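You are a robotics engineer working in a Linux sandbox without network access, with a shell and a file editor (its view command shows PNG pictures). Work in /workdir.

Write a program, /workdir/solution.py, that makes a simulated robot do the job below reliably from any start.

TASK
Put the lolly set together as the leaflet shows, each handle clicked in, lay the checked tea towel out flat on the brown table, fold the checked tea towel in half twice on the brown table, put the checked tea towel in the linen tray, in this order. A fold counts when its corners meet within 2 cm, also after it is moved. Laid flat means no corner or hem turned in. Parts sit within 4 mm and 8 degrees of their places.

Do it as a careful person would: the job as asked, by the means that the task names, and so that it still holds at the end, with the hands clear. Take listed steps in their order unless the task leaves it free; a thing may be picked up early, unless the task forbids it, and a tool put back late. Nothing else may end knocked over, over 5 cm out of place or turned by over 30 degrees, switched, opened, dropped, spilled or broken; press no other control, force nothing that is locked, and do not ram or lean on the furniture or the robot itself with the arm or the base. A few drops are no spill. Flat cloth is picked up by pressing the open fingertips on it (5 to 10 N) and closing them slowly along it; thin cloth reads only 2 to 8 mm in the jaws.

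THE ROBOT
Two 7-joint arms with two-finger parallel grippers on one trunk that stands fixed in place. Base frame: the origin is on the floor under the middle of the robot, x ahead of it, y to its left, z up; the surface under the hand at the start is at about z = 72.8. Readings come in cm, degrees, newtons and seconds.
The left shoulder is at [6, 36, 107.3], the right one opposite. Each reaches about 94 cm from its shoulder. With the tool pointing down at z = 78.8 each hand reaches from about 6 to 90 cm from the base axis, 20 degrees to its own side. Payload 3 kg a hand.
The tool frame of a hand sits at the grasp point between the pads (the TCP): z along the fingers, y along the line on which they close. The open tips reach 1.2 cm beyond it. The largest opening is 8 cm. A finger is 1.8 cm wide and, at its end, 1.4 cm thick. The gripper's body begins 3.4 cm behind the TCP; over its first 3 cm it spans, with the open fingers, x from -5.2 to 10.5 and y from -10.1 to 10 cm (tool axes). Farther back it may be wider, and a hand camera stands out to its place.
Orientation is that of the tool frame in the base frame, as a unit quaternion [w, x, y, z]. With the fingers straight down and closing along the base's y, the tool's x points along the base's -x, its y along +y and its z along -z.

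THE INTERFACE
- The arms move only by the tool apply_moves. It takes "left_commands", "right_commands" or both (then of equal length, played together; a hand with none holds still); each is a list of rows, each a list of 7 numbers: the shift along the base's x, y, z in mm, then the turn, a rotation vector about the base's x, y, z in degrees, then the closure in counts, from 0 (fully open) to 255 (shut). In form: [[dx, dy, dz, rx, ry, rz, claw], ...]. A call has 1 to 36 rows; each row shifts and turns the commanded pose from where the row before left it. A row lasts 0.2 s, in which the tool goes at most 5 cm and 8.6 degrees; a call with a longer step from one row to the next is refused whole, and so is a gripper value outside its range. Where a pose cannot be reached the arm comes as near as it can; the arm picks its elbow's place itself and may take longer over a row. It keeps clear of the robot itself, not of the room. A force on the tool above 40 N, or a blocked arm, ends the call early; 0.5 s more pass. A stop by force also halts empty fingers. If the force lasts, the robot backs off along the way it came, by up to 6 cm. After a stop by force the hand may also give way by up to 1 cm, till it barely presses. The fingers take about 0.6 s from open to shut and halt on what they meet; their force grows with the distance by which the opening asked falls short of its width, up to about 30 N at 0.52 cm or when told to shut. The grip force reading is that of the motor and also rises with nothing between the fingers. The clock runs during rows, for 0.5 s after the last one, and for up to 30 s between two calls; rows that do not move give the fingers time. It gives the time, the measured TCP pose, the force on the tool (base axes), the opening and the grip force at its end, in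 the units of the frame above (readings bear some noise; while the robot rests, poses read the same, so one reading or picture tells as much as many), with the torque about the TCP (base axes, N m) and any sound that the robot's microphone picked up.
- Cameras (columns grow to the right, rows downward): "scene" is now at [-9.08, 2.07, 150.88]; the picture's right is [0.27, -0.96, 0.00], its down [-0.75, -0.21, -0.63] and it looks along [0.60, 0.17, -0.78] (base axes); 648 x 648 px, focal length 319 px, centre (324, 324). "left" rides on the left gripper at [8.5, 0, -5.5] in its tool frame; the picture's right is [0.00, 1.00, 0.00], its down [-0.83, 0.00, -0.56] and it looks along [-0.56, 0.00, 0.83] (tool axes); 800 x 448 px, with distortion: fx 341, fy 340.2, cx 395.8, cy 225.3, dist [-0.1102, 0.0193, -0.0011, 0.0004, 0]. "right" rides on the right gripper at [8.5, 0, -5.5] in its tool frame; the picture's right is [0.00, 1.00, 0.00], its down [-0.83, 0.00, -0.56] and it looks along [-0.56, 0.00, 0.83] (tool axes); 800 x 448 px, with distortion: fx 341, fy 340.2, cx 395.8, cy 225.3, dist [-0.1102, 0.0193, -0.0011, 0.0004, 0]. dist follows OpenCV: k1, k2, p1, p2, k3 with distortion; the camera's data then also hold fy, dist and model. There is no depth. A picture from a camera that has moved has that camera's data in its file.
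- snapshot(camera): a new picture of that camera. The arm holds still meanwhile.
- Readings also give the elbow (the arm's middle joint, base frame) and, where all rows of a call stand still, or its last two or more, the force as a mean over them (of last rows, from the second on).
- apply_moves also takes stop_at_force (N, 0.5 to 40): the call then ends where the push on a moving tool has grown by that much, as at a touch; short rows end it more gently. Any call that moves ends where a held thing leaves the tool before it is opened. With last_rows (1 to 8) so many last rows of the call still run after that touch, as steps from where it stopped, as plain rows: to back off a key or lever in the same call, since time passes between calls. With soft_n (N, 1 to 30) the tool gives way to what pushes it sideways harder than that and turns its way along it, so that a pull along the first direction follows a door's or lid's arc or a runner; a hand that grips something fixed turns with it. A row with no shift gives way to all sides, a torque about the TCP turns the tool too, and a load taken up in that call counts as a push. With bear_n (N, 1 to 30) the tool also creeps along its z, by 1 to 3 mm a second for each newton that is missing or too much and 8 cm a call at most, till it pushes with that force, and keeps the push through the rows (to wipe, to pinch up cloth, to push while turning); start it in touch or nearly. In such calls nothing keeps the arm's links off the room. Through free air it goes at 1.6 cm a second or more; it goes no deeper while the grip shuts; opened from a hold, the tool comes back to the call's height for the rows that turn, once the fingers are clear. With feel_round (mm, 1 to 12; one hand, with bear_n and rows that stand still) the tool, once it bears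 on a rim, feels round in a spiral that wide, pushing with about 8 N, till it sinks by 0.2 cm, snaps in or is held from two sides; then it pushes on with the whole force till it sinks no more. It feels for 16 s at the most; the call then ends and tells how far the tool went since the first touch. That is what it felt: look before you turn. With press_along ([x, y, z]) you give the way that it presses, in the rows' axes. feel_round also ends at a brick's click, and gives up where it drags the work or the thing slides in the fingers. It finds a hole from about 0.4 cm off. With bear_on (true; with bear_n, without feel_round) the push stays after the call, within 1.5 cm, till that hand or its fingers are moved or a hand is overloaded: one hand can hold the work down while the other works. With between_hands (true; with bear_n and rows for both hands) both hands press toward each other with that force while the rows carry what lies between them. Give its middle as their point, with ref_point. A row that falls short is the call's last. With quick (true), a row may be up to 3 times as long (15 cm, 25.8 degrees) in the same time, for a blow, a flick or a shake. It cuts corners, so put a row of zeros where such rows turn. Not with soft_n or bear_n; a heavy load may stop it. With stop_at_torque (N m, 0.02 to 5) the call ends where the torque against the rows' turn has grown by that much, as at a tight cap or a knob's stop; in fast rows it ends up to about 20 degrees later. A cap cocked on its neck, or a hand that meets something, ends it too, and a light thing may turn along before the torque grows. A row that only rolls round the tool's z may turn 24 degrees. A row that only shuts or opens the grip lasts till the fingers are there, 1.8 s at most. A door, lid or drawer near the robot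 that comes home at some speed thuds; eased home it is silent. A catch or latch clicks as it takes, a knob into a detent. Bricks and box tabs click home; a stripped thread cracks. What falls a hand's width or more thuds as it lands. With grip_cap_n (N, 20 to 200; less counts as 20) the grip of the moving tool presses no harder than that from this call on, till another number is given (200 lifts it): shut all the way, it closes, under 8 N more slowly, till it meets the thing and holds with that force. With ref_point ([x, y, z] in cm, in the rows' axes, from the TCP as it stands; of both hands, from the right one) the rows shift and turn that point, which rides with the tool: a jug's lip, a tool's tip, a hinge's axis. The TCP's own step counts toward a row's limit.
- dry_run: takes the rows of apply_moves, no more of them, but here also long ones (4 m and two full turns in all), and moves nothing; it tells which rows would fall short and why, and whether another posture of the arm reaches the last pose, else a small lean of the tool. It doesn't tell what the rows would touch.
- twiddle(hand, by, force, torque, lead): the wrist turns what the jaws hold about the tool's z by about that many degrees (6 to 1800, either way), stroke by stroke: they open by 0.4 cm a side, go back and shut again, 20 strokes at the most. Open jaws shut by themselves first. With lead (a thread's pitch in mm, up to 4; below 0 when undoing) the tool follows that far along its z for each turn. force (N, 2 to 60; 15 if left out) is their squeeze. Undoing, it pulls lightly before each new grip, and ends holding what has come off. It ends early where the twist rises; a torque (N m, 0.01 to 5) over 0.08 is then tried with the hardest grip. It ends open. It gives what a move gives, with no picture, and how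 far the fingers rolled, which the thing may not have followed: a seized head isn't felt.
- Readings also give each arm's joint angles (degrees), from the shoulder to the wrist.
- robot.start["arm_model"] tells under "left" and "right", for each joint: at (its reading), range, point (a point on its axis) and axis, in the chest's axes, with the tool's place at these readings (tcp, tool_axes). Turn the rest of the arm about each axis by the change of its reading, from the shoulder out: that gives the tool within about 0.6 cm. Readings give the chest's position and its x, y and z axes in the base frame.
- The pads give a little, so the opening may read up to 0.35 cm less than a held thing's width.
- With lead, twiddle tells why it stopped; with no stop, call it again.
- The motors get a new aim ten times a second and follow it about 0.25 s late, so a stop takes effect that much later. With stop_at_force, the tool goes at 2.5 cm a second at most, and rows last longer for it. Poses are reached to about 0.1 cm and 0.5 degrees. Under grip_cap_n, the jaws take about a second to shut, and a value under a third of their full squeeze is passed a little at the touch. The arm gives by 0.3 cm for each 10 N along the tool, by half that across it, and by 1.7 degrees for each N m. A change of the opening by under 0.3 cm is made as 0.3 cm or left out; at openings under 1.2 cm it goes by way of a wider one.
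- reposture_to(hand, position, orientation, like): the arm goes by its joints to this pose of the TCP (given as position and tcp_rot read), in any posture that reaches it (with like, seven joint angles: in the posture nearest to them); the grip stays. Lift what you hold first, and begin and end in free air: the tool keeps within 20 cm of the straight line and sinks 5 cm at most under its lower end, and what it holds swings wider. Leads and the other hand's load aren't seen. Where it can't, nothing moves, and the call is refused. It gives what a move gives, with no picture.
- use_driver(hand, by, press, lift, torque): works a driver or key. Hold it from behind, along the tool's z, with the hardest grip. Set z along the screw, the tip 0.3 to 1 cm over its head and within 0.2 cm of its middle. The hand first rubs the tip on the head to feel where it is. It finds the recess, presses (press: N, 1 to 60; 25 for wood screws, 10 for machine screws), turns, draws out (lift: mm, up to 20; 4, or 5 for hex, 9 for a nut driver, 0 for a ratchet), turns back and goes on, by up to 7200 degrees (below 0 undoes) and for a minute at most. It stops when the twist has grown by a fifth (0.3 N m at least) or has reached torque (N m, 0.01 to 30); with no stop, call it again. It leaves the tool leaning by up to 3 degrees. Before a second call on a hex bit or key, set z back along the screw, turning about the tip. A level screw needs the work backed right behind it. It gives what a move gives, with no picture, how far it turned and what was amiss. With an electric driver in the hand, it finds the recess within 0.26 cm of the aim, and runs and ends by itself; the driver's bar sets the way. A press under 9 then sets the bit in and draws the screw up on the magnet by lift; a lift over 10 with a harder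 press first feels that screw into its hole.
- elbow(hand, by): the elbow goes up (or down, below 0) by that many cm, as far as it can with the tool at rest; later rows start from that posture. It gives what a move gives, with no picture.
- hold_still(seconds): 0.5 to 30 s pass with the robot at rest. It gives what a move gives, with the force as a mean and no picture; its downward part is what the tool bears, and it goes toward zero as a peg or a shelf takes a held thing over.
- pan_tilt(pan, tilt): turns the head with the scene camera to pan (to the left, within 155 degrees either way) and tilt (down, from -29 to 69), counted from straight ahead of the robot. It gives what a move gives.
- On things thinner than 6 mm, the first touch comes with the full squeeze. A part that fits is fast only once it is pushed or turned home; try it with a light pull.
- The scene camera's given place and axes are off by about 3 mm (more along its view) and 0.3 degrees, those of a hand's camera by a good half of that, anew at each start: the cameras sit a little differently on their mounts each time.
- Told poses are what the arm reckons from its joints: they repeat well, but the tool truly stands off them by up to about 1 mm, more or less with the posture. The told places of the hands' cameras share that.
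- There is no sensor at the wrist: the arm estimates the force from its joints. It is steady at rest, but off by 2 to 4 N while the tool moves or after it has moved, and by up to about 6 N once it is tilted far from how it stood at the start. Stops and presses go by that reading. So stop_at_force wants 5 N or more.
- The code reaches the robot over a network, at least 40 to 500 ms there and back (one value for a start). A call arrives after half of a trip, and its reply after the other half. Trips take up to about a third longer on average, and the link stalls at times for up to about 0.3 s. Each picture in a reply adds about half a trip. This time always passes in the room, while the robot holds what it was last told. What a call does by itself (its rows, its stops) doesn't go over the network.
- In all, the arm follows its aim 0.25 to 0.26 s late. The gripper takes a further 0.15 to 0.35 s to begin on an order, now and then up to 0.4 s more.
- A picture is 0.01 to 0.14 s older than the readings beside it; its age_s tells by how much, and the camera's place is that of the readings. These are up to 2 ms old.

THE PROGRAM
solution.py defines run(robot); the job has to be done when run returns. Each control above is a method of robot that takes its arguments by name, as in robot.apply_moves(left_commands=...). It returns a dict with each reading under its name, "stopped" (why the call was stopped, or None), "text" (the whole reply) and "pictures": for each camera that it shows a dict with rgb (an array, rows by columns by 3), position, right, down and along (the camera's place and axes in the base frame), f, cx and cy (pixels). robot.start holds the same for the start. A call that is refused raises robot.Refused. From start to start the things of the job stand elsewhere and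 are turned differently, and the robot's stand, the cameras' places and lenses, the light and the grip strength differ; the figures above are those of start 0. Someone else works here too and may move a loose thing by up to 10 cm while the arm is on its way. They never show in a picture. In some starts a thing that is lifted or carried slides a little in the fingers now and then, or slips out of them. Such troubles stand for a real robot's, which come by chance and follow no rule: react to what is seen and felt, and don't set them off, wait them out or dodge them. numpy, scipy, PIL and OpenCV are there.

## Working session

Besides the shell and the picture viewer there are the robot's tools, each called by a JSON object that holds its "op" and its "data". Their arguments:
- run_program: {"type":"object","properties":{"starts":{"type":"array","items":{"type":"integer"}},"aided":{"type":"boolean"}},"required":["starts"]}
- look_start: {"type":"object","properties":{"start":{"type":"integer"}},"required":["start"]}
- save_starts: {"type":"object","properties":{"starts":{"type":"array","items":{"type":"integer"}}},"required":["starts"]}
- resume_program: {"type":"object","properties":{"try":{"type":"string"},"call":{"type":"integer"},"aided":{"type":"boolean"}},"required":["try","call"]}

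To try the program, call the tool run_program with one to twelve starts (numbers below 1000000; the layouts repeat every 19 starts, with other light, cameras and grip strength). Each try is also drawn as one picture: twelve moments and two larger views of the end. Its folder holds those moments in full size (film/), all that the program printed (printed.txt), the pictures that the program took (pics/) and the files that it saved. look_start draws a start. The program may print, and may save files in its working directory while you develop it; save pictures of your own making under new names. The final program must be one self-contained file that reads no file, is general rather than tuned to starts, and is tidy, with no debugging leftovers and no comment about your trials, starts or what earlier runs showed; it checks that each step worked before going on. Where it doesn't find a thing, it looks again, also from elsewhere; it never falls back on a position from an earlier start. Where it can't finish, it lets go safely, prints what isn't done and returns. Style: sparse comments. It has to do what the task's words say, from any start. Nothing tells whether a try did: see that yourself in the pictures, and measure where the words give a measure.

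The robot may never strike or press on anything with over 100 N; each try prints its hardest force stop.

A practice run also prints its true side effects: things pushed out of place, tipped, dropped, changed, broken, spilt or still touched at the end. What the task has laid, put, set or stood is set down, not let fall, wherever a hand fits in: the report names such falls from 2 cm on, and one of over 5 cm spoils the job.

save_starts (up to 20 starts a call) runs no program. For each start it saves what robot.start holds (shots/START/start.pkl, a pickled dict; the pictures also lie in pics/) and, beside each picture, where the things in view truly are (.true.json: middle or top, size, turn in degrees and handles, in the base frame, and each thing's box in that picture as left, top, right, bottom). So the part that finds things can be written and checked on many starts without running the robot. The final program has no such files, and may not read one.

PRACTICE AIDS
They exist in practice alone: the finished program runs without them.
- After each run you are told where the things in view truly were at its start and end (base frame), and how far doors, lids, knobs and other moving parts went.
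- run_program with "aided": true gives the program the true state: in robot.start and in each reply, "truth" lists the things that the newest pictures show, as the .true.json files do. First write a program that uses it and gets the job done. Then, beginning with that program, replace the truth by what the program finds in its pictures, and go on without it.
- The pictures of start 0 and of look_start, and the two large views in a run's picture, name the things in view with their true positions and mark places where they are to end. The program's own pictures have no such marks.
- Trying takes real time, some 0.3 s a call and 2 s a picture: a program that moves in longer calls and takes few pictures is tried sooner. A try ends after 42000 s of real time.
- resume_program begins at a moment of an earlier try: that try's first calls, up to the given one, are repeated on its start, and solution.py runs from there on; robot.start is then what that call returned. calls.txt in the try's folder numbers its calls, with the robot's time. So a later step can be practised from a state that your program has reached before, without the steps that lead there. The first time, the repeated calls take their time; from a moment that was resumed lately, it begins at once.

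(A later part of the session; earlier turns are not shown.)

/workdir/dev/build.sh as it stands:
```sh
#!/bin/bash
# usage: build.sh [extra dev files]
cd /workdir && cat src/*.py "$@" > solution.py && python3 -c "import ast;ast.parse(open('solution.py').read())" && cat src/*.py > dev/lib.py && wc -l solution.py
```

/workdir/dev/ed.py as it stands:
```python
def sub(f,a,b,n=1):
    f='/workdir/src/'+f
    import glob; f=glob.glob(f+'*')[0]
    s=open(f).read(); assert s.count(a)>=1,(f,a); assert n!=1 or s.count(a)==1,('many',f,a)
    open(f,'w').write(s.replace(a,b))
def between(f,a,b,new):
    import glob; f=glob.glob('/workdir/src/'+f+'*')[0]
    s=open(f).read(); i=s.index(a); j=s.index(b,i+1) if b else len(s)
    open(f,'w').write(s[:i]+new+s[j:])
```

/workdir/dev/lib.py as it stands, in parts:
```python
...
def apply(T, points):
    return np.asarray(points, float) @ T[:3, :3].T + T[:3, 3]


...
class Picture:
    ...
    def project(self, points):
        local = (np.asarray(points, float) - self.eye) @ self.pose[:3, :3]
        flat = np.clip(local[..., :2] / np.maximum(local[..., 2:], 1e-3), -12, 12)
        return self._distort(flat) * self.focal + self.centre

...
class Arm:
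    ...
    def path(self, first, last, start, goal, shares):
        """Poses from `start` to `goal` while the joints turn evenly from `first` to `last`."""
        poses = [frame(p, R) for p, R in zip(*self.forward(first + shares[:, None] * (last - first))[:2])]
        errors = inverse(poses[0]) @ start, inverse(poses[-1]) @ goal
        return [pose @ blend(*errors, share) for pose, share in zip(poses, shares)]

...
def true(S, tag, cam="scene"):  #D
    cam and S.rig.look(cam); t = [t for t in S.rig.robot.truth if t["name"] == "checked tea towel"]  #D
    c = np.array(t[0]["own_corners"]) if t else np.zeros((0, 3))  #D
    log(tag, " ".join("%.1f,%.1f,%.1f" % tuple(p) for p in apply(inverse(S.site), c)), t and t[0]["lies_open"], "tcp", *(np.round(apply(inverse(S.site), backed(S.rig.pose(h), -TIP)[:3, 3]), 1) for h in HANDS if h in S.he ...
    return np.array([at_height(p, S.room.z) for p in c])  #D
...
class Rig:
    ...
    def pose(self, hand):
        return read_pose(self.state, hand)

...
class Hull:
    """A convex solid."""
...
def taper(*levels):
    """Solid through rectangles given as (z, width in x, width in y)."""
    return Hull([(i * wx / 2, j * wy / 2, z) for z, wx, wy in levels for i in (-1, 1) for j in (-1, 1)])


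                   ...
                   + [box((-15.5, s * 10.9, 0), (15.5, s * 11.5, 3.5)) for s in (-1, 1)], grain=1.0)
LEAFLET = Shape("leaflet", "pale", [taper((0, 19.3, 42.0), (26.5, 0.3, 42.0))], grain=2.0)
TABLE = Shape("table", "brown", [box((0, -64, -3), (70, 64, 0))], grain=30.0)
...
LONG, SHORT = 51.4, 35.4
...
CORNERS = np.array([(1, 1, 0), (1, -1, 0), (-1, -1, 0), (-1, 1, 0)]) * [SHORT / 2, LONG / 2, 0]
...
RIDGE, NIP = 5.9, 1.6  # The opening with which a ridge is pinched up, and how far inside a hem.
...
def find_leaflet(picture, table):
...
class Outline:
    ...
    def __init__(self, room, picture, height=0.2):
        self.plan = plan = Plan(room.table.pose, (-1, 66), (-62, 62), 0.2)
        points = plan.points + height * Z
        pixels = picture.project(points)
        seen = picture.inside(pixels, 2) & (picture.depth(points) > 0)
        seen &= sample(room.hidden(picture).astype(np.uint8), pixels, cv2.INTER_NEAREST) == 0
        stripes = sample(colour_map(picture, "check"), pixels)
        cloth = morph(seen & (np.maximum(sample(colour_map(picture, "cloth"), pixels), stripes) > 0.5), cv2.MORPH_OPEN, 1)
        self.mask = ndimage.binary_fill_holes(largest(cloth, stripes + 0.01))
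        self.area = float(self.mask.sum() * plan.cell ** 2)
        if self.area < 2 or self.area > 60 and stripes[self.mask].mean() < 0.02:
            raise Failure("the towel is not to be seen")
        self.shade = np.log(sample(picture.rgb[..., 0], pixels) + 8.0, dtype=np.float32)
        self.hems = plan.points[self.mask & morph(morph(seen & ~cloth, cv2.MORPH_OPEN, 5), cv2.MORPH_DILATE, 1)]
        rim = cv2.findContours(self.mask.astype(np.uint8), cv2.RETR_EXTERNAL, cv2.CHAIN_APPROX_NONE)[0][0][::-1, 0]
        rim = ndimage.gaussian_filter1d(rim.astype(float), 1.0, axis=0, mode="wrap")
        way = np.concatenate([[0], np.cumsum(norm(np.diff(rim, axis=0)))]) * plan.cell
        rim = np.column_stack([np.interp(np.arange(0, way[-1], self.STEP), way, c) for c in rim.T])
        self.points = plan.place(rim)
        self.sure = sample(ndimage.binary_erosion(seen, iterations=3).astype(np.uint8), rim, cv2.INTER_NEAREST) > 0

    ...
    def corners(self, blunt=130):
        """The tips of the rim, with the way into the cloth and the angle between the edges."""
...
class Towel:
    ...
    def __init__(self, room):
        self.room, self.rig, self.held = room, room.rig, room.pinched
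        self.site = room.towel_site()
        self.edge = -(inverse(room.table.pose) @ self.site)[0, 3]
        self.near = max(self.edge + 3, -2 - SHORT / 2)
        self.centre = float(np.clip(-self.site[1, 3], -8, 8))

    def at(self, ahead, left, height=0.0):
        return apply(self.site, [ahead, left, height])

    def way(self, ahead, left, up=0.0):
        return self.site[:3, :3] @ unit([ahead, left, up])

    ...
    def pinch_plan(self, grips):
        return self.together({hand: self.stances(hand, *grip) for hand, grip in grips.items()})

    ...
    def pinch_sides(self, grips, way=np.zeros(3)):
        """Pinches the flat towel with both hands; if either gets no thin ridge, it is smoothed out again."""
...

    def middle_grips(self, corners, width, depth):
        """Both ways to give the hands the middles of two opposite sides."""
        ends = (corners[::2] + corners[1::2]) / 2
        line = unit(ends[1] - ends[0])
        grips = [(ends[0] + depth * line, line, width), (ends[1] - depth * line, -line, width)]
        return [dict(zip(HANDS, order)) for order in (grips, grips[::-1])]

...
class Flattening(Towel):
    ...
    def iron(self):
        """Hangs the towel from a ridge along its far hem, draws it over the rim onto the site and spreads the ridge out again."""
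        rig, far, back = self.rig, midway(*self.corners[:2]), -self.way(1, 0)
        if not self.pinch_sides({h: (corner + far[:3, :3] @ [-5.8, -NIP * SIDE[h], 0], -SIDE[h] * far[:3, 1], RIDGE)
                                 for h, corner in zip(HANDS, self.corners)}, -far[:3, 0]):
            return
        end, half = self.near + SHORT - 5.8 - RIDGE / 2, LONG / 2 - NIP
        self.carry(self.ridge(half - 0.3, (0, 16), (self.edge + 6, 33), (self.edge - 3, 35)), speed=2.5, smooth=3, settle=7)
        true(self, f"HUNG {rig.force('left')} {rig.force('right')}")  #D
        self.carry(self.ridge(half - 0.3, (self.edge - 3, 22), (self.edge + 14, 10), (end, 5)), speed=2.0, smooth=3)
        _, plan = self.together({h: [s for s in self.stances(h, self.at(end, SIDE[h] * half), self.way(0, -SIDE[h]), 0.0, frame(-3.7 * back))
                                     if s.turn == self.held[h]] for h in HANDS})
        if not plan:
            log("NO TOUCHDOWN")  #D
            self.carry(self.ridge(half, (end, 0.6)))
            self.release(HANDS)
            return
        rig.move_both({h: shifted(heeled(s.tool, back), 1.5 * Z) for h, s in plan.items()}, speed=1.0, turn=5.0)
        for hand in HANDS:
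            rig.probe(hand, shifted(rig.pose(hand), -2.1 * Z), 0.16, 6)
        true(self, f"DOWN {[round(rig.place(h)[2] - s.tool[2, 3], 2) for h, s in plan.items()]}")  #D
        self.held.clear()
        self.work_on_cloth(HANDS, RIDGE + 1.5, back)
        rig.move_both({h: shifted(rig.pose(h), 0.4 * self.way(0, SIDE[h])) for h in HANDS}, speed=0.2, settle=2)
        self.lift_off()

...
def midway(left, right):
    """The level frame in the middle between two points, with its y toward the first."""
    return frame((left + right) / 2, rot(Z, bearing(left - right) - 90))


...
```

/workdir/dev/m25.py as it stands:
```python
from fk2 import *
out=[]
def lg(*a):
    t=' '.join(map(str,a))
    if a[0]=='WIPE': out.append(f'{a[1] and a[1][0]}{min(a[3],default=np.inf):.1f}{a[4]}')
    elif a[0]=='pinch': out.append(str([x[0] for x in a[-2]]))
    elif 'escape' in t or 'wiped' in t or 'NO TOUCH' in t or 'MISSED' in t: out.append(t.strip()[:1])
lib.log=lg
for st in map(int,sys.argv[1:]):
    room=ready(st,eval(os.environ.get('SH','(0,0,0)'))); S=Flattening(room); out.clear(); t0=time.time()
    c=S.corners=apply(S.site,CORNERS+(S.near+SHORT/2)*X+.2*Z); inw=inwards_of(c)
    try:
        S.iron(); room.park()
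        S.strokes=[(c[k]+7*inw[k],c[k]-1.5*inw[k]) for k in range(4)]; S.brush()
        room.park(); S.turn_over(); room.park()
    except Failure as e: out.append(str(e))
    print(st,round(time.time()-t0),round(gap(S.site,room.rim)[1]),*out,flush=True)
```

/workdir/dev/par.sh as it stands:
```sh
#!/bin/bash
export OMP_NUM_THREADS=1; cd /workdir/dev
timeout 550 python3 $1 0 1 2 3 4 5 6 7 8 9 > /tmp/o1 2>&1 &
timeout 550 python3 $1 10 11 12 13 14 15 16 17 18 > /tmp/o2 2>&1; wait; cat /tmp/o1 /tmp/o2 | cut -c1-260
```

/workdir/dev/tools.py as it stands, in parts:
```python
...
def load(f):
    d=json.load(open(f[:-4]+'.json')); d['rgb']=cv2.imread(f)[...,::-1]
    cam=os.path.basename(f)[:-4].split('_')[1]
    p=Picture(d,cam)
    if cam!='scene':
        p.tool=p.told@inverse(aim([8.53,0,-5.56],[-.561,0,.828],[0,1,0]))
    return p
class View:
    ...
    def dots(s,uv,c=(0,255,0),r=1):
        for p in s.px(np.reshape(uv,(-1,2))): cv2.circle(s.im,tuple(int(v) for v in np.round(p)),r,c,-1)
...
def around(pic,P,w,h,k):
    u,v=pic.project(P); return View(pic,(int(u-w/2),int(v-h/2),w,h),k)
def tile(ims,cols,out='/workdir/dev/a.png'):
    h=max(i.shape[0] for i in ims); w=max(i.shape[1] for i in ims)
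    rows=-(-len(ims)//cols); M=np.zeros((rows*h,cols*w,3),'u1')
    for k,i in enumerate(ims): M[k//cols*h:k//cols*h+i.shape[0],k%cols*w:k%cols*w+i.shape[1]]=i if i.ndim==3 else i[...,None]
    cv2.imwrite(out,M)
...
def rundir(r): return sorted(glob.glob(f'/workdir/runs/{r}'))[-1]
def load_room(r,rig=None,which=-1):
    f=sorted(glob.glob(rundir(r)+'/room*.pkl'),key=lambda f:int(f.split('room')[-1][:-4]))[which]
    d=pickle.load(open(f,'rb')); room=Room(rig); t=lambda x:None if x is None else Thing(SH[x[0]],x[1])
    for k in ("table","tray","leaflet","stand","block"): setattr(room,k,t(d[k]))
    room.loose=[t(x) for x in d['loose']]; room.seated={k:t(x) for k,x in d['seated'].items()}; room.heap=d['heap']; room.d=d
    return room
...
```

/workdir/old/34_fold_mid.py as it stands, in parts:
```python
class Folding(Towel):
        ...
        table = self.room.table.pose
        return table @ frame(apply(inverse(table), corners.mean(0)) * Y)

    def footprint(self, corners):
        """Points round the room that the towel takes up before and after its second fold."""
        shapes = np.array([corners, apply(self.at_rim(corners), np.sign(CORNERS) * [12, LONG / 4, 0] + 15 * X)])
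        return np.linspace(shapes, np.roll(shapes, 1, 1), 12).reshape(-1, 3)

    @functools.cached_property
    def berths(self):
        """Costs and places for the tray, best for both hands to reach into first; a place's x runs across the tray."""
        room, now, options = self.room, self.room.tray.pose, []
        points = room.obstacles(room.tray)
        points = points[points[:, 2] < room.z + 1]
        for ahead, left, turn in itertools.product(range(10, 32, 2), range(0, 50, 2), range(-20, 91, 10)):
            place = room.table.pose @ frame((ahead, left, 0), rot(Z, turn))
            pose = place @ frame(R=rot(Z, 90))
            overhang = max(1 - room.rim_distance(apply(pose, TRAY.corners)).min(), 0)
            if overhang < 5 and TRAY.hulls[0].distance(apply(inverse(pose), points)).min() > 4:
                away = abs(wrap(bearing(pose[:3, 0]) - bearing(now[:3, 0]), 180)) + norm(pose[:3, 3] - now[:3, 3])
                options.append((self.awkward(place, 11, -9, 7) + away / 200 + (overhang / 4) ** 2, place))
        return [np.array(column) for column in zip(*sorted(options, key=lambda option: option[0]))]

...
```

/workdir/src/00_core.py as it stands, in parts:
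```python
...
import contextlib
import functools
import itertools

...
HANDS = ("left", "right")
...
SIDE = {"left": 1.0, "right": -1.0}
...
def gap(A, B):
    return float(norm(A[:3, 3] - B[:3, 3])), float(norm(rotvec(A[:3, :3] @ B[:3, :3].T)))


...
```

View /workdir/dev/a.png

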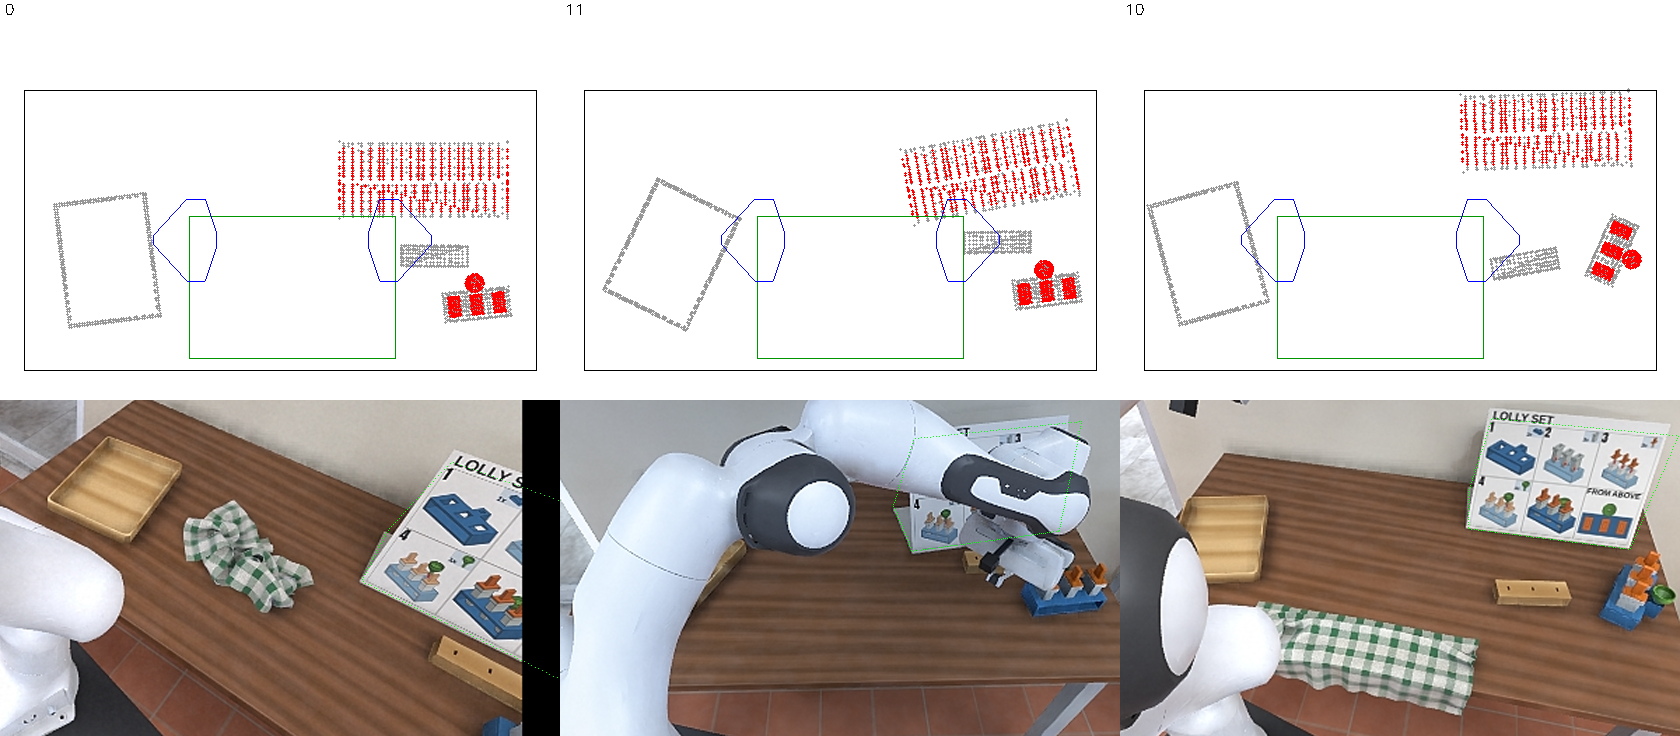

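```bash
cd /workdir/dev; cat > m28.py <<'E'
from v3 import *
ims=[]
for r in ['099_start0','099_start11','099_start10','099_start13','099_start9','099_start15']:
    room=load_room(r)
    fs=sorted(glob.glob(rundir(r)+'/pics/*scene.png'),key=lambda f:int(os.path.basename(f).split('_')[0]))
    p=load(fs[1]); T=room.leaflet.pose
    v=around(p,apply(T,[0,0,12]),180,130,3)
    s=np.sign(T[0,0])
    for lean,c in ((20,(0,255,0)),(30,(0,0,255))):
        a=np.radians(lean); P=apply(T,np.array([(-9.65,21,0),(-9.65,-21,0),(-9.65+29.7*np.sin(a),-21,29.7*np.cos(a)),(-9.65+29.7*np.sin(a),21,29.7*np.cos(a))])*[s,1,1])
        v.dots(p.project(P),c,2)
    ims.append(v.im)
tile(ims,3)
t=json.load(open(glob.glob('/workdir/shots/11/**/*scene*.true.json',recursive=True)[0])); print([x for x in (t if isinstance(t,list) else t['things']) if 'leaf' in x['name'] or 'block' in x['name']])
E
python3 m28.py
```

```text
Traceback (most recent call last):
  File "/workdir/dev/m28.py", line 14, in <module>
    t=json.load(open(glob.glob('/workdir/shots/11/**/*scene*.true.json',recursive=True)[0])); print([x for x in (t if isinstance(t,list) else t['things']) if 'leaf' in x['name'] or 'block' in x['name']])
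                     ~~~~~~~~~~~~~~~~~~~~~~~~~~~~~~~~~~~~~~~~~~~~~~~~~~~~~~~~~~~~~~~~~~^^^
IndexError: list index out of range
```

View /workdir/dev/a.png

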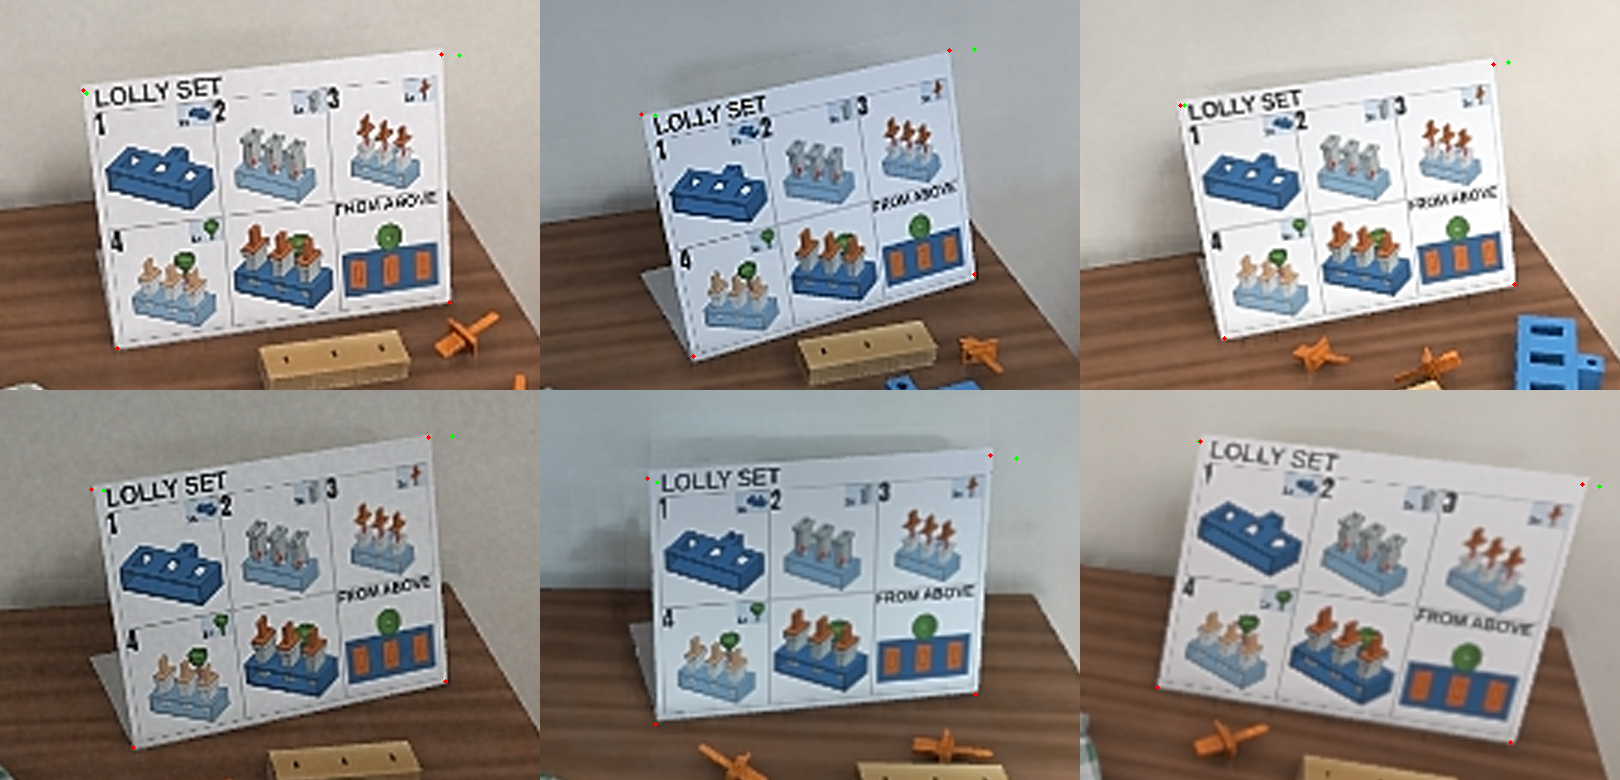

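```bash
cd /workdir/dev; sed -n 1,20p ../src/00_core.py; grep -n "def aim" -A8 ../src/00_core.py; cat > e.py <<'E'
from ed import *
sub('12','[taper((0, 19.3, 42.0), (26.5, 0.3, 42.0))]','[Hull([(x, y, z) for x, z in ((-9.65, 0), (9.65, 0), (5.3, 26.4)) for y in (-21, 21)])]')
sub('30','(-1, 66), (-62, 62), 0.2)','(-3, 66), (-62, 62), 0.2)')
sub('32','''        self.near = max(self.edge + 3, -2 - SHORT / 2)
''','')
sub('32','''    def at(self, ahead''','''    @functools.cached_property
    def near(self):
        """How far ahead the near hem is to lie, so that the hands still get at the far one."""
        nears = np.linspace(self.edge - 0.7, max(self.edge + 3, -2 - SHORT / 2), 5)
        return min(nears, key=lambda near: self.pinch_plan(self.far_grips(apply(self.site, CORNERS + (near + SHORT / 2 + 1.5) * X)))[0] - near / 4)

    def at(self, ahead''')
sub('32','''    def middle_grips(''','''    def far_grips(self, corners):
        far = midway(*corners[:2])[:3, :3]
        return {h: (corner + far @ [-5.8, -NIP * SIDE[h], 0], -SIDE[h] * far[:, 1], RIDGE) for h, corner in zip(HANDS, corners)}

    def middle_grips(''')
between('33','        rig, far, back =','        end, half =','''        rig, back = self.rig, -self.way(1, 0)
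        if not self.pinch_sides(self.far_grips(self.corners), -midway(*self.corners[:2])[:3, 0]):
            return
''')
sub('00','import itertools','import functools\nimport itertools')
E
python3 e.py; ./build.sh; cat > m28.py <<'E'
from v3 import *
L=pickle.load(open('lay.pkl','rb')); print(type(L), L[0].keys() if hasattr(L[0],'keys') else type(L[0]))
for s in (3,5,12,13,14,15,0,9,10,11,16,6):
    r=f'099_start{s}'; room=load_room(r)
    fs=sorted(glob.glob(rundir(r)+'/pics/*scene.png'),key=lambda f:int(os.path.basename(f).split('_')[0]))
    p=load(fs[1]); room.table.pose[2,3]=72.8; t=find_leaflet(p,room.table)
    print(s,room.leaflet.pose[0,0].round(2),(t.pose-room.leaflet.pose)[:2,3],gap(t.pose,room.leaflet.pose)[1].__round__(1))
E
python3 m28.py
```

```text
"""Assembles the lolly set, then spreads the tea towel, folds it twice and lays it in the tray.

Lengths are in cm and angles in degrees; poses are 4x4 matrices in the base frame.
"""
import contextlib
import functools
import itertools

import cv2
import numpy as np
from scipy import ndimage, optimize
from scipy.spatial import ConvexHull, cKDTree
from scipy.spatial.transform import Rotation

HANDS = ("left", "right")
OTHER = {"left": "right", "right": "left"}
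SIDE = {"left": 1.0, "right": -1.0}
X, Y, Z = np.eye(3)
OPEN = 8.0
TIP = 1.2
96:def aim(p, along, x_side):
97-    """Frame at p whose z points along `along`, with its x toward `x_side`."""
98-    z = unit(along)
99-    y = unit(np.cross(z, x_side))
100-    return frame(p, np.column_stack([np.cross(y, z), y, z]))
101-
102-
103-def down(p, yaw=0.0, lean=0.0):
104-    """Tool pointing down with its camera at the back of `yaw`; `lean` swings the tips forward."""
2823 solution.py
<class 'dict'> <class 'list'>
3 0.98 [ 0.02 -0.18] 0.1
5 0.99 [-0.05 -0.12] 0.0
12 0.97 [-0.04 -0.12] 0.1
13 0.95 [ 0.02 -0.22] 0.2
14 0.94 [-0.03 -0.07] 0.0
15 0.97 [-0.09 -0.3 ] 0.2
0 0.98 [ 0.03 -0.18] 0.0
9 0.99 [-0.01 -0.11] 0.0
10 0.96 [ 0.05 -0.18] 0.0
11 0.92 [ 0.02 -0.11] 0.1
16 0.93 [-0.04 -0.06] 0.0
6 0.98 [ 0.05 -0.35] 0.0
```

```bash
cd /workdir/dev; sed -i 's/print(st,round(time.time()-t0),round(gap(S.site,room.rim)\[1\])/print(st,round(S.near-S.edge,1),round(gap(S.site,room.rim)[1])/' m25.py; ./par.sh m25.py | cut -c1-130
```

```text
0 -0.7 0 [1, 1] l0.3[0, 12] w r0.6[12, 12] w r0.0[0, 0] w r0.8[12, 12] w [0, 0]
1 3.8 3 [1, 1] l0.7[12, 12] w r0.2[0, 0] w r0.2[0, 0] w l0.0[0, 0] w [0, 0]
2 3.0 0 [1, 1] l0.3[0, 12] w r0.3[12, 0] w r0.5[12, 0] w l0.6[12, 0] w [0, 0]
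3 3.8 3 [1, 1] l0.3[0, 12] w r0.3[0, 12] w r0.0[0, 0] w l0.9[12, 0] w [0, 0]
4 3.1 6 [1, 1] l0.4[0, 12] w r0.2[0, 0] w r0.9[24, 0] w l0.4[0, 0] w [0, 0]
5 3.8 3 [1, 1] l0.3[0, 12] w r0.0[0, 0] w r1.0[35, 0] w l0.4[0, 0] w [0, 0]
6 3.8 3 [1, 1] l0.3[0, 12] w r0.6[12, 0] w r0.0[0, 0] w r0.8[24, 0] w [0, 0]
7 3.3 3 [1, 1] l0.8[12, 12] w r0.3[0, 12] w r0.8[12, 12] w l0.0[0, 0] w [0, 0]
8 2.1 0 [1, 1] l0.4[0, 12] w r0.5[0, 12] w r0.8[12, 0] w l0.7[0, 0] w [0, 0]
9 3.0 0 [1, 1] l0.2[0, 0] w r0.3[12, 0] w r1.2[35, 0] w l1.0[35, 0] w [0, 0]
10 -0.7 0 [1, 1] l0.3[0, 12] w r0.9[24, 0] w r0.0[0, 0] w l1.8[35, 24] w [0, 0]
11 -0.7 0 [1, 12] l0.3[0, 0] w linfNone r0.4[12, 0] w r0.8[12, 0] w [0, 0]
12 1.1 3 [1, 1] l1.2[12, 0] w r0.3[0, 12] w r0.9[24, 12] w l0.0[0, 0] w [0, 0]
13 1.1 0 [1, 1] l0.3[0, 12] w r0.3[0, 0] w r0.0[0, 0] w l0.7[12, 0] w [0, 0]
14 3.0 0 [1, 1] linfNone r0.3[0, 12] w l0.9[24, 0] w l0.0[0, 0] w [0, 0]
15 4.8 6 [1, 1] l0.8[12, 12] w r0.5[0, 0] w r0.3[0, 0] w l0.0[0, 0] w [0, 0]
16 4.8 6 [1, 1] l0.6[12, 0] w r0.5[0, 0] w r0.2[0, 0] w l0.0[0, 0] w [0, 0]
17 3.0 0 [1, 1] l0.3[0, 12] w r0.6[12, 12] w r0.0[0, 0] w l1.1[24, 12] w [0, 0]
18 3.8 3 [1, 1] l1.7[12, 0] w r0.3[0, 12] w r0.9[24, 12] w l0.0[0, 0] w [0, 0]
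```

```bash
cd /workdir/dev; ./build.sh; python3 -m pyflakes ../solution.py 2>/dev/null | head; timeout 500 python3 m15.py 0 11 | cut -c1-260
```

```text
2823 solution.py
0 M rim[36.  4.] free 14,4,12 P0/0<3> . . . slide[13. 45.] berth 1.3 [34. 20.] 10 28
11 M rim[33.  4.] free 24,11,12 P0/0<6> . . 25/0. slide[11. 30.] berth 0.9 [30. 18.] 30 28
```

{"op": "run_program", "data": {"starts": [1,2,4,7,8,17,18,19,29,30,35,28], "aided": true}}

```text
start 1: the program ran to its end; ended at 1752 s after 726 calls; force stops 0; side effects: none; picture: runs/106_start1/film.png
truly, at the start (base frame, cm): 
truly, at the end (base frame, cm): lolly stand middle [57.7, -46.3, 75.3], turned -88.0 degrees; filling funnel middle [61.4, -46.1, 77.5], turned -153.0 degrees; lolly mould middle [55.9, -40.7, 77.6], turned -88.0 degrees; lolly mould middle [56.0, -46.3, 77.6], turned 92.0 degrees; lolly mould middle [56.3, -51.9, 77.6], turned -88.0 degrees; lolly handle middle [56.3, -51.9, 80.5], turned 92.0 degrees; lolly handle middle [55.9, -40.7, 80.5], turned 92.0 degrees; lolly handle middle [56.0, -46.3, 80.5], turned 92.0 degrees; checked tea towel middle [63.3, 1.0, 73.4], its own corners [[78.9, 23.6, 73.3], [50.5, 28.4, 73.3], [43.6, -22.9, 73.4], [72.7, -22.7, 73.6]], 83% lying open; brown table top [77.3, -0.9, 73.2], turned -99.0 degrees; tray top [71.5, 45.5, 73.8], turned -81.0 degrees
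Not done: the towel, as the towel does not come to lie flat.

start 2: the program ran to its end; ended at 1362 s after 571 calls; force stops 2, the hardest at 46 N; side effects: none; picture: runs/106_start2/film.png
truly, at the start (base frame, cm): 
truly, at the end (base frame, cm): lolly stand middle [56.7, -45.7, 75.2], turned -74.0 degrees; filling funnel middle [60.3, -44.6, 77.4], turned -39.0 degrees; lolly mould middle [56.7, -51.5, 77.5], turned -74.0 degrees; lolly mould middle [55.2, -46.1, 77.5], turned 106.0 degrees; lolly mould middle [53.7, -40.7, 77.5], turned 106.0 degrees; lolly handle middle [53.7, -40.7, 80.4], turned 105.0 degrees; lolly handle middle [55.2, -46.1, 80.4], turned -74.0 degrees; lolly handle middle [56.7, -51.5, 80.4], turned -74.0 degrees; checked tea towel middle [69.1, -7.4, 75.5], its own corners [[63.2, -9.2, 73.9], [64.9, -1.4, 75.5], [82.3, -14.2, 73.4], [74.9, -16.4, 73.2]], 19% lying open; brown table top [71.7, 3.5, 73.1], turned -88.0 degrees; tray top [57.2, 46.3, 73.7], turned -116.0 degrees
Not done: the towel, as the towel does not come to lie flat.

start 4: the program ran to its end; ended at 1865 s after 696 calls; force stops 2, the hardest at 40 N; side effects: none; picture: runs/106_start4/film.png
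truly, at the start (base frame, cm): 
truly, at the end (base frame, cm): lolly stand middle [43.8, -48.2, 74.3], turned 141.0 degrees; filling funnel middle [41.5, -51.1, 76.5], turned 99.0 degrees; lolly mould middle [44.8, -46.9, 76.6], turned -39.0 degrees; lolly mould middle [40.4, -43.5, 76.6], turned -39.0 degrees; lolly mould middle [49.1, -50.5, 76.6], turned -39.0 degrees; lolly handle middle [44.8, -46.9, 79.5], turned -39.0 degrees; lolly handle middle [49.1, -50.5, 79.5], turned -38.0 degrees; lolly handle middle [40.4, -43.5, 79.5], turned -39.0 degrees; checked tea towel middle [60.7, -2.6, 72.5], its own corners [[44.3, -26.1, 72.5], [54.5, -27.3, 72.7], [63.0, 23.2, 72.5], [52.6, 24.6, 72.3]], 61% lying open; brown table top [72.4, -1.0, 72.2], turned -103.0 degrees; tray top [69.7, 38.3, 72.8], turned -91.0 degrees
Not done: the towel, as the towel does not come to lie flat.

start 7: the program ran to its end; ended at 1515 s after 641 calls; force stops 1, the hardest at 40 N; side effects: du towel is still touched; picture: runs/106_start7/film.png
truly, at the start (base frame, cm): 
truly, at the end (base frame, cm): lolly stand middle [52.2, -58.8, 75.0], turned -99.0 degrees; filling funnel middle [55.9, -59.3, 77.2], turned 16.0 degrees; lolly mould middle [49.8, -64.0, 77.3], turned -99.0 degrees; lolly mould middle [51.6, -53.0, 77.3], turned 81.0 degrees; lolly mould middle [50.7, -58.6, 77.3], turned 81.0 degrees; lolly handle middle [49.8, -64.0, 80.2], turned -99.0 degrees; lolly handle middle [51.6, -53.0, 80.2], turned -100.0 degrees; lolly handle middle [50.7, -58.6, 80.2], turned -99.0 degrees; checked tea towel middle [64.6, -18.9, 81.9], its own corners [[60.8, -32.2, 83.4], [61.9, -32.4, 90.2], [67.8, -1.3, 73.0], [61.5, 2.5,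 73.8]], 28% lying open; brown table top [75.5, -14.9, 72.9], turned -100.0 degrees; linen tray middle [71.6, 30.5, 74.6], turned -99.0 degrees; drying block middle [65.5, -52.2, 74.4], turned -100.0 degrees; lolly set leaflet middle [91.4, -46.7, 86.2], turned -102.0 degrees
EXC TimeoutError()

start 8: the program ran to its end; ended at 1390 s after 586 calls; force stops 0; side effects: none; picture: runs/106_start8/film.png
truly, at the start (base frame, cm): 
truly, at the end (base frame, cm): lolly stand middle [55.1, -49.0, 74.4], turned 74.0 degrees; filling funnel middle [51.5, -47.9, 76.6], turned 153.0 degrees; lolly mould middle [55.1, -54.8, 76.7], turned 74.0 degrees; lolly mould middle [58.2, -44.0, 76.7], turned 74.0 degrees; lolly mould middle [56.6, -49.4, 76.7], turned 74.0 degrees; lolly handle middle [56.6, -49.4, 79.6], turned 74.0 degrees; lolly handle middle [58.2, -44.0, 79.6], turned 74.0 degrees; lolly handle middle [55.1, -54.8, 79.6], turned 74.0 degrees; checked tea towel middle [63.6, -6.9, 73.8], its own corners [[64.2, 11.9, 73.4], [55.3, 0.2, 72.4], [57.9, -15.3, 72.5], [59.9, -26.4, 72.3]], 29% lying open; brown table top [71.0, -3.6, 72.3], turned -90.0 degrees; tray top [59.5, 40.0, 72.9], turned -94.0 degrees
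Not done: the towel, as a hand did not get to its goal.

start 17: the program ran to its end; ended at 1452 s after 791 calls; force stops 0; side effects: none; picture: runs/106_start17/film.png
truly, at the start (base frame, cm): 
truly, at the end (base frame, cm): lolly stand middle [63.8, -17.2, 75.0], turned -83.0 degrees; filling funnel middle [50.2, -1.3, 75.6], turned -72.0 degrees; lolly mould middle [62.9, -23.0, 77.3], turned -83.0 degrees; lolly mould middle [61.6, -11.8, 77.3], turned 97.0 degrees; lolly mould middle [62.1, -17.4, 77.3], turned 97.0 degrees; lolly handle middle [68.9, 4.3, 74.5], turned -160.0 degrees; lolly handle middle [61.6, -11.8, 80.2], turned 97.0 degrees; lolly handle middle [62.1, -17.4, 80.2], turned -83.0 degrees; checked tea towel middle [58.5, 28.2, 75.0], its own corners [[49.6, 23.3, 73.0], [58.6, 14.2, 73.3], [66.1, 40.3, 73.0], [51.7, 37.8, 74.0]], 25% lying open; brown table top [71.2, 21.7, 72.9], turned -81.0 degrees; tray top [54.0, 60.1, 73.5], turned -69.0 degrees
Not done: the lolly set and the towel, as the lolly set is not complete.

start 18: the program ran to its end; ended at 1668 s after 645 calls; force stops 0; side effects: none; picture: runs/106_start18/film.png
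truly, at the start (base frame, cm): 
truly, at the end (base frame, cm): lolly stand middle [45.3, -59.3, 75.2], turned -11.0 degrees; filling funnel middle [46.0, -55.7, 77.4], turned -38.0 degrees; lolly mould middle [39.5, -59.8, 77.5], turned -10.0 degrees; lolly mould middle [50.5, -61.9, 77.5], turned -11.0 degrees; lolly mould middle [45.0, -60.9, 77.5], turned -11.0 degrees; lolly handle middle [50.5, -61.9, 80.4], turned -11.0 degrees; lolly handle middle [45.1, -60.9, 80.4], turned -11.0 degrees; lolly handle middle [39.5, -59.8, 80.4], turned -11.0 degrees; checked tea towel middle [65.8, -17.5, 73.7], its own corners [[75.8, -43.9, 73.2], [45.2, -37.8, 74.2], [73.1, 3.0, 74.9], [81.7, 2.7, 75.2]], 64% lying open; brown table top [71.2, -17.7, 73.1], turned -101.0 degrees; tray top [66.6, 22.2, 73.7], turned -96.0 degrees
Not done: the towel, as the towel does not come to lie flat.

start 19: the program ran to its end; ended at 1446 s after 597 calls; force stops 0; side effects: none; picture: runs/106_start19/film.png
truly, at the start (base frame, cm): 
truly, at the end (base frame, cm): lolly stand middle [55.8, -26.7, 74.3], turned -74.0 degrees; filling funnel middle [59.4, -25.6, 76.5], turned 159.0 degrees; lolly mould middle [55.8, -32.5, 76.6], turned 107.0 degrees; lolly mould middle [52.7, -21.8, 76.6], turned 106.0 degrees; lolly mould middle [54.2, -27.2, 76.6], turned -74.0 degrees; lolly handle middle [54.2, -27.2, 79.5], turned 106.0 degrees; lolly handle middle [55.8, -32.5, 79.5], turned 107.0 degrees; lolly handle middle [52.7, -21.8, 79.5], turned 107.0 degrees; checked tea towel middle [53.4, 17.1, 72.5], its own corners [[47.1, -12.8, 72.3], [61.4, -5.3, 72.4], [60.5, 46.2, 72.3], [30.0, 36.1, 72.3]], 80% lying open; brown table top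 [66.5, 24.2, 72.2], turned -80.0 degrees; tray top [52.4, 65.5, 72.8], turned -72.0 degrees
Not done: the towel, as the towel does not come to lie flat.

start 29: the program ran to its end; ended at 1386 s after 519 calls; force stops 0; side effects: none; picture: runs/106_start29/film.png
truly, at the start (base frame, cm): 
truly, at the end (base frame, cm): lolly stand middle [78.3, -24.3, 75.1], turned 171.0 degrees; filling funnel middle [77.7, -28.1, 77.3], turned 2.0 degrees; lolly mould middle [73.1, -21.8, 77.4], turned 171.0 degrees; lolly mould middle [78.6, -22.7, 77.4], turned 171.0 degrees; lolly mould middle [84.1, -23.6, 77.4], turned -9.0 degrees; lolly handle middle [78.6, -22.7, 80.3], turned 171.0 degrees; lolly handle middle [84.1, -23.6, 80.3], turned -9.0 degrees; lolly handle middle [73.1, -21.8, 80.3], turned -9.0 degrees; checked tea towel middle [51.4, 30.2, 73.2], its own corners [[77.7, 14.5, 73.1], [45.4, -0.1, 73.1], [26.3, 47.5, 72.7], [55.3, 55.8, 73.3]], 96% lying open; brown table top [69.4, 30.0, 73.0], turned -75.0 degrees; tray top [51.7, 74.7, 73.6], turned -60.0 degrees
Not done: the towel, as the towel does not come to lie flat.

start 30: the program ran to its end; ended at 930 s after 436 calls; force stops 0; side effects: none; picture: runs/106_start30/film.png
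truly, at the start (base frame, cm): 
truly, at the end (base frame, cm): lolly stand middle [60.7, -35.3, 74.5], turned -71.0 degrees; filling funnel middle [64.2, -34.1, 76.7], turned 84.0 degrees; lolly mould middle [57.4, -30.6, 76.8], turned 109.0 degrees; lolly mould middle [59.2, -35.8, 76.8], turned -71.0 degrees; lolly mould middle [61.0, -41.2, 76.8], turned 109.0 degrees; lolly handle middle [61.0, -41.2, 79.7], turned -71.0 degrees; lolly handle middle [59.2, -35.8, 79.7], turned -70.0 degrees; lolly handle middle [57.4, -30.6, 79.7], turned 109.0 degrees; checked tea towel middle [56.9, 9.1, 75.2], its own corners [[64.3, 14.6, 72.5], [54.9, 6.4, 72.5], [49.4, 5.9, 72.5], [53.8, 10.4, 78.9]], 14% lying open; brown table top [67.2, 19.1, 72.4], turned -76.0 degrees; tray top [52.0, 59.5, 73.0], turned -103.0 degrees
Not done: the towel, as the towel does not come to lie flat.

start 35: the program ran to its end; ended at 1786 s after 673 calls; force stops 0; side effects: du towel is still touched; picture: runs/106_start35/film.png
truly, at the start (base frame, cm): 
truly, at the end (base frame, cm): lolly stand middle [43.1, -39.7, 75.6], turned 82.0 degrees; filling funnel middle [39.4, -39.2, 77.8], turned 126.0 degrees; lolly mould middle [44.7, -39.9, 77.9], turned 82.0 degrees; lolly mould middle [45.6, -34.4, 77.9], turned 82.0 degrees; lolly handle middle [45.6, -34.4, 80.8], turned 82.0 degrees; checked tea towel middle [66.1, 4.5, 73.8], its own corners [[51.8, -20.3, 73.8], [64.7, -19.7, 73.6], [73.7, 30.2, 73.6], [52.6, 30.2, 73.6]], 70% lying open; brown table top [78.6, 1.7, 73.5], turned -105.0 degrees; tray top [77.8, 41.6, 74.1], turned -94.0 degrees; linen tray middle [77.8, 41.6, 75.3], turned -94.0 degrees; drying block middle [63.6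, -30.5, 75.0], turned -125.0 degrees
EXC TimeoutError()

start 28: the program ran to its end; ended at 1755 s after 718 calls; force stops 4, the hardest at 40 N; side effects: none; picture: runs/106_start28/film.png
truly, at the start (base frame, cm): 
truly, at the end (base frame, cm): lolly stand middle [45.6, -50.2, 74.5], turned 75.0 degrees; filling funnel middle [42.0, -49.2, 76.7], turned -108.0 degrees; lolly mould middle [45.7, -56.0, 76.8], turned 75.0 degrees; lolly mould middle [48.6, -45.2, 76.8], turned 75.0 degrees; lolly mould middle [47.1, -50.5, 76.8], turned 75.0 degrees; lolly handle middle [45.7, -56.0, 79.7], turned -105.0 degrees; lolly handle middle [48.6, -45.2, 79.7], turned 75.0 degrees; lolly handle middle [47.1, -50.5, 79.7], turned 75.0 degrees; checked tea towel middle [50.0, -2.9, 72.6], its own corners [[34.2, -29.0, 72.5], [55.3, -27.8, 72.5], [58.2, 23.6, 72.5], [34.9, 22.6, 73.1]], 80% lying open; brown table top [62.2, -4.8, 72.4], turned -91.0 degrees; tray top [58.7, 39.1, 73.0], turned -96.0 degrees
Not done: the towel, as the towel does not come to lie flat.
```

```bash
cd /workdir; for s in 1 2 4 7 8 18; do echo "== $s"; sed -n '/ASSEMBLED/,$p' runs/106_start$s/log.txt | grep -E "SHEET|TROUBLE|MISSED|SPIKE|FLIP|WIPE|NO TOUCH|HUNG|FOLD|measured" | sed -E 's/^\[([0-9]+) [^]]*\]/\1/; s/measured [-0-9., ]+ sides/ m/; s/(SHEET [0-9.]+ [0-9.]+ [0-9.]+).* ([0-9.]+) tcp/\1 (\2)/; s/\| .*//; s/HUNG.*/IRON/; s/(WIPE [a-zN]+).*/\1/; s/ +/ /g' | cut -c1-90 | tr '\n' ';'; echo; done
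```

```text
== 1
406 SHEET 0.90 51.0 35.4 (0.9);412 m [51.36 31.31 46.83 34.92] lacks [-0.11 0.57 0.5 0.03] ;422 IRON;435 SHEET 0.90 51.8 35.2 (0.87);441 m [49.61 35.47 51.95 28.4 ] lacks [ 0.16 -0.07 0.76 0.25] ;441 WIPE right;453 SHEET 0.90 51.8 35.3 (0.87);459 m [49.56 35.5 51.93 28.4 ] lacks [ 0.15 -0.08 0.45 0.28] ;469 IRON;481 SHEET 0.85 51.7 34.9 (0.82);487 m [50.22 34.82 52.04 20.95] lacks [-0.22 -1.53 0.41 0.31] ;497 IRON;509 SHEET 0.73 51.8 32.6 (0.69);509 WIPE left;518 WIPE left;530 SHEET 0.72 51.4 32.4 (0.69);540 IRON;553 SHEET 0.69 51.8 30.1 (0.66);554 TROUBLE the towel does not come to lie flat 6.9,22.0,0.2 2.4,27.4,0.2 -13.5,-19.2,0.2 ;610 SHEET 0.95 51.3 35.4 (0.95);616 m [52.17 32.7 49.53 35.12] lacks [ 0.08 0.61 -1.78 1.12] ;624 MISSED;630 SHEET 0.99 51.7 36.0 (0.98);636 m [51.16 34.82 51.41 35. ] lacks [-0.18 0.48 -0.56 0.81] ;636 WIPE left;648 SHEET 0.99 51.5 35.9 (0.99);654 m [52.01 34.98 51.24 34.81] lacks [-0.06 0.43 -0.3 0.99] ;664 IRON;676 SHEET 0.90 52.1 32.4 (0.85);682 m [51.14 30. 51.79 30.22] lacks [ 0.01 -0.73 0.09 0.46] ;691 MISSED;697 SHEET 0.87 52.0 32.2 (0.85);703 m [49.91 30.13 52.12 30.52] lacks [-0.21 -0.14 0.16 0.39] ;712 MISSED;718 SHEET 0.85 52.0 32.0 (0.83);724 m [49.37 29.64 51.81 30.93] lacks [-0.26 0.1 0.21 0.42] ;725 TROUBLE the towel does not come to lie flat 10.7,24.6,0.2 -18.0,26.4,0.2 -19.5,-25.3,0;
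== 2
426 SPIKE stopped in row 14 (left hand): the force on the tool passed its limit at 40 N (t;438 SHEET 0.87 46.7 36.0 (0.85);450 IRON;463 SHEET 0.91 51.6 34.9 (0.9);469 m [47.4 32.14 51.52 31.48] lacks [ 0.75 -0.07 -0.18 0.28] ;469 WIPE left;481 SHEET 0.93 51.6 35.8 (0.91);487 m [49.55 32.15 51.6 29.73] lacks [ 0.03 -0.33 -0.03 0.37] ;497 IRON;509 SHEET 0.77 51.9 28.9 (0.74);509 WIPE right;521 SHEET 0.77 51.9 28.8 (0.74);521 FLIP 20.39;537 SHEET 0.29 34.2 21.2 (0.26);538 TROUBLE the towel has not opened out -11.3,14.4,0.1 8.6,9.8,0.0 -15.0,22.5,0.2 1.9,25.;547 SPIKE stopped in row 15 (left hand): the force on the tool passed its limit at 46 N (t;566 TROUBLE the towel is not in the left hand 10.6,-29.0,15.4 13.5,-26.1,32.1 20.2,-15.3,1;
== 4
401 SPIKE stopped in row 8 (left hand): the force on the tool passed its limit at 40 N (th;418 SHEET 0.91 51.2 35.8 (0.9);433 IRON;446 SHEET 0.87 51.9 32.0 (0.84);461 IRON;474 SHEET 0.74 52.8 28.4 (0.7);482 MISSED;488 SHEET 0.72 53.1 29.1 (0.68);488 WIPE right;500 SHEET 0.72 53.0 29.1 (0.69);510 IRON;524 SHEET 0.60 54.0 28.2 (0.57);525 TROUBLE the towel has not opened out -2.7,-30.2,0.1 -5.1,-20.7,0.1 13.0,25.4,1.0 -8.2,;563 SPIKE stopped in row 8 (right hand): the force on the tool passed its limit at 40 N (t;581 SHEET 0.98 51.4 36.0 (0.97);587 m [50.09 33.93 49.55 35.51] lacks [ 0.47 -0.05 -0.88 0.62] ;597 IRON;610 SHEET 0.96 52.1 34.4 (0.95);616 m [51.8 33.25 51.85 33.66] lacks [ 0.32 -0.04 0.12 0.32] ;625 MISSED;631 SHEET 0.92 51.7 34.0 (0.89);637 m [48.74 33.44 51.71 33.65] lacks [-0.72 -0.34 0.15 0.47] ;647 IRON;659 SHEET 0.77 52.3 28.1 (0.77);659 WIPE left;671 SHEET 0.77 52.3 28.1 (0.77);682 IRON;695 SHEET 0.65 51.9 23.5 (0.61);696 TROUBLE the towel does not come to lie flat -11.6,-26.1,0.3 -1.4,-25.6,0.5 -1.4,25.6,0;
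== 7
385 SHEET 0.95 50.9 35.5 (0.95);391 m [52.69 34.12 48.52 34.09] lacks [ 2.08 0.56 -1.16 -0.37] ;401 IRON;415 SHEET 0.90 51.5 34.7 (0.87);421 m [51.52 31.55 51.85 29.16] lacks [ 1.04 -0.13 0.33 0.11] ;421 WIPE left;433 SHEET 0.90 51.4 34.8 (0.88);439 m [50.93 31.61 51.66 30.56] lacks [-0.43 -0.07 0.29 -0.03] ;449 IRON;462 SHEET 0.79 52.5 28.5 (0.74);462 WIPE right;471 WIPE left;487 SHEET 0.79 52.4 28.5 (0.74);487 FLIP 23.02;503 SHEET 0.55 52.1 20.4 (0.57);504 TROUBLE the towel has not opened out 4.8,-24.0,0.2 -2.8,-24.5,1.0 -1.4,26.2,0.1 2.1,27;513 SPIKE stopped in row 5 (right hand): the force on the tool passed its limit at 40 N (t;
== 8
398 SHEET 0.87 50.2 35.0 (0.85);404 m [44.92 31.37 45.34 31.88] lacks [ 0.22 -0.02 -0.06 -0.08] ;414 IRON;429 SHEET 0.85 52.0 32.5 (0.82);429 WIPE left;438 WIPE right;448 WIPE right;462 SHEET 0.85 52.2 33.5 (0.82);472 IRON;485 SHEET 0.81 51.8 30.6 (0.78);485 WIPE left;494 WIPE right;504 WIPE right;518 SHEET 0.83 51.9 32.1 (0.8);518 FLIP 22.88;534 SHEET 0.56 52.0 20.9 (0.56);535 TROUBLE the towel has not opened out 2.6,-25.5,0.1 -0.5,-23.7,1.6 -2.6,26.0,0.8 5.0,25;562 TROUBLE a hand did not get to its goal 15.4,25.4,22.2 12.0,22.3,28.3 10.4,-23.5,30.5 1;
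== 18
386 SPIKE stopped in row 9 (left hand): the held thing left the tool; the commanded pose i;418 SHEET 0.74 42.9 35.7 (0.73);428 IRON;442 SHEET 0.42 39.1 33.0 (0.41);443 TROUBLE the towel has not opened out -20.4,-29.5,-0.0 5.5,-20.9,-0.0 -7.4,0.5,1.2 -14.;499 SHEET 0.97 51.7 36.0 (0.96);505 m [51.88 33.98 48.27 35.71] lacks [ 0.38 0.46 -1.25 -0.37] ;515 IRON;528 SHEET 0.94 52.1 34.3 (0.9);534 m [51.98 33.93 51.38 29.34] lacks [ 0.41 -0.44 0.41 -0.03] ;544 IRON;557 SHEET 0.83 52.0 32.0 (0.8);557 WIPE left;566 WIPE right;579 SHEET 0.84 52.2 31.9 (0.8);579 FLIP 22.3;596 SHEET 0.61 52.5 24.8 (0.62);606 IRON;619 SHEET 0.65 50.3 32.4 (0.63);619 WIPE None;621 SHEET 0.65 50.3 32.4 (0.63);631 IRON;644 SHEET 0.68 49.9 31.7 (0.64);645 TROUBLE the towel does not come to lie flat 16.7,-24.9,-0.0 -14.3,-21.5,1.0 10.0,21.6,;
```

```bash
cd /workdir/dev; python3 v4.py 6 320 'SHEET' 106_start1 106_start4 106_start7 106_start2
```

```text
(no output)
```

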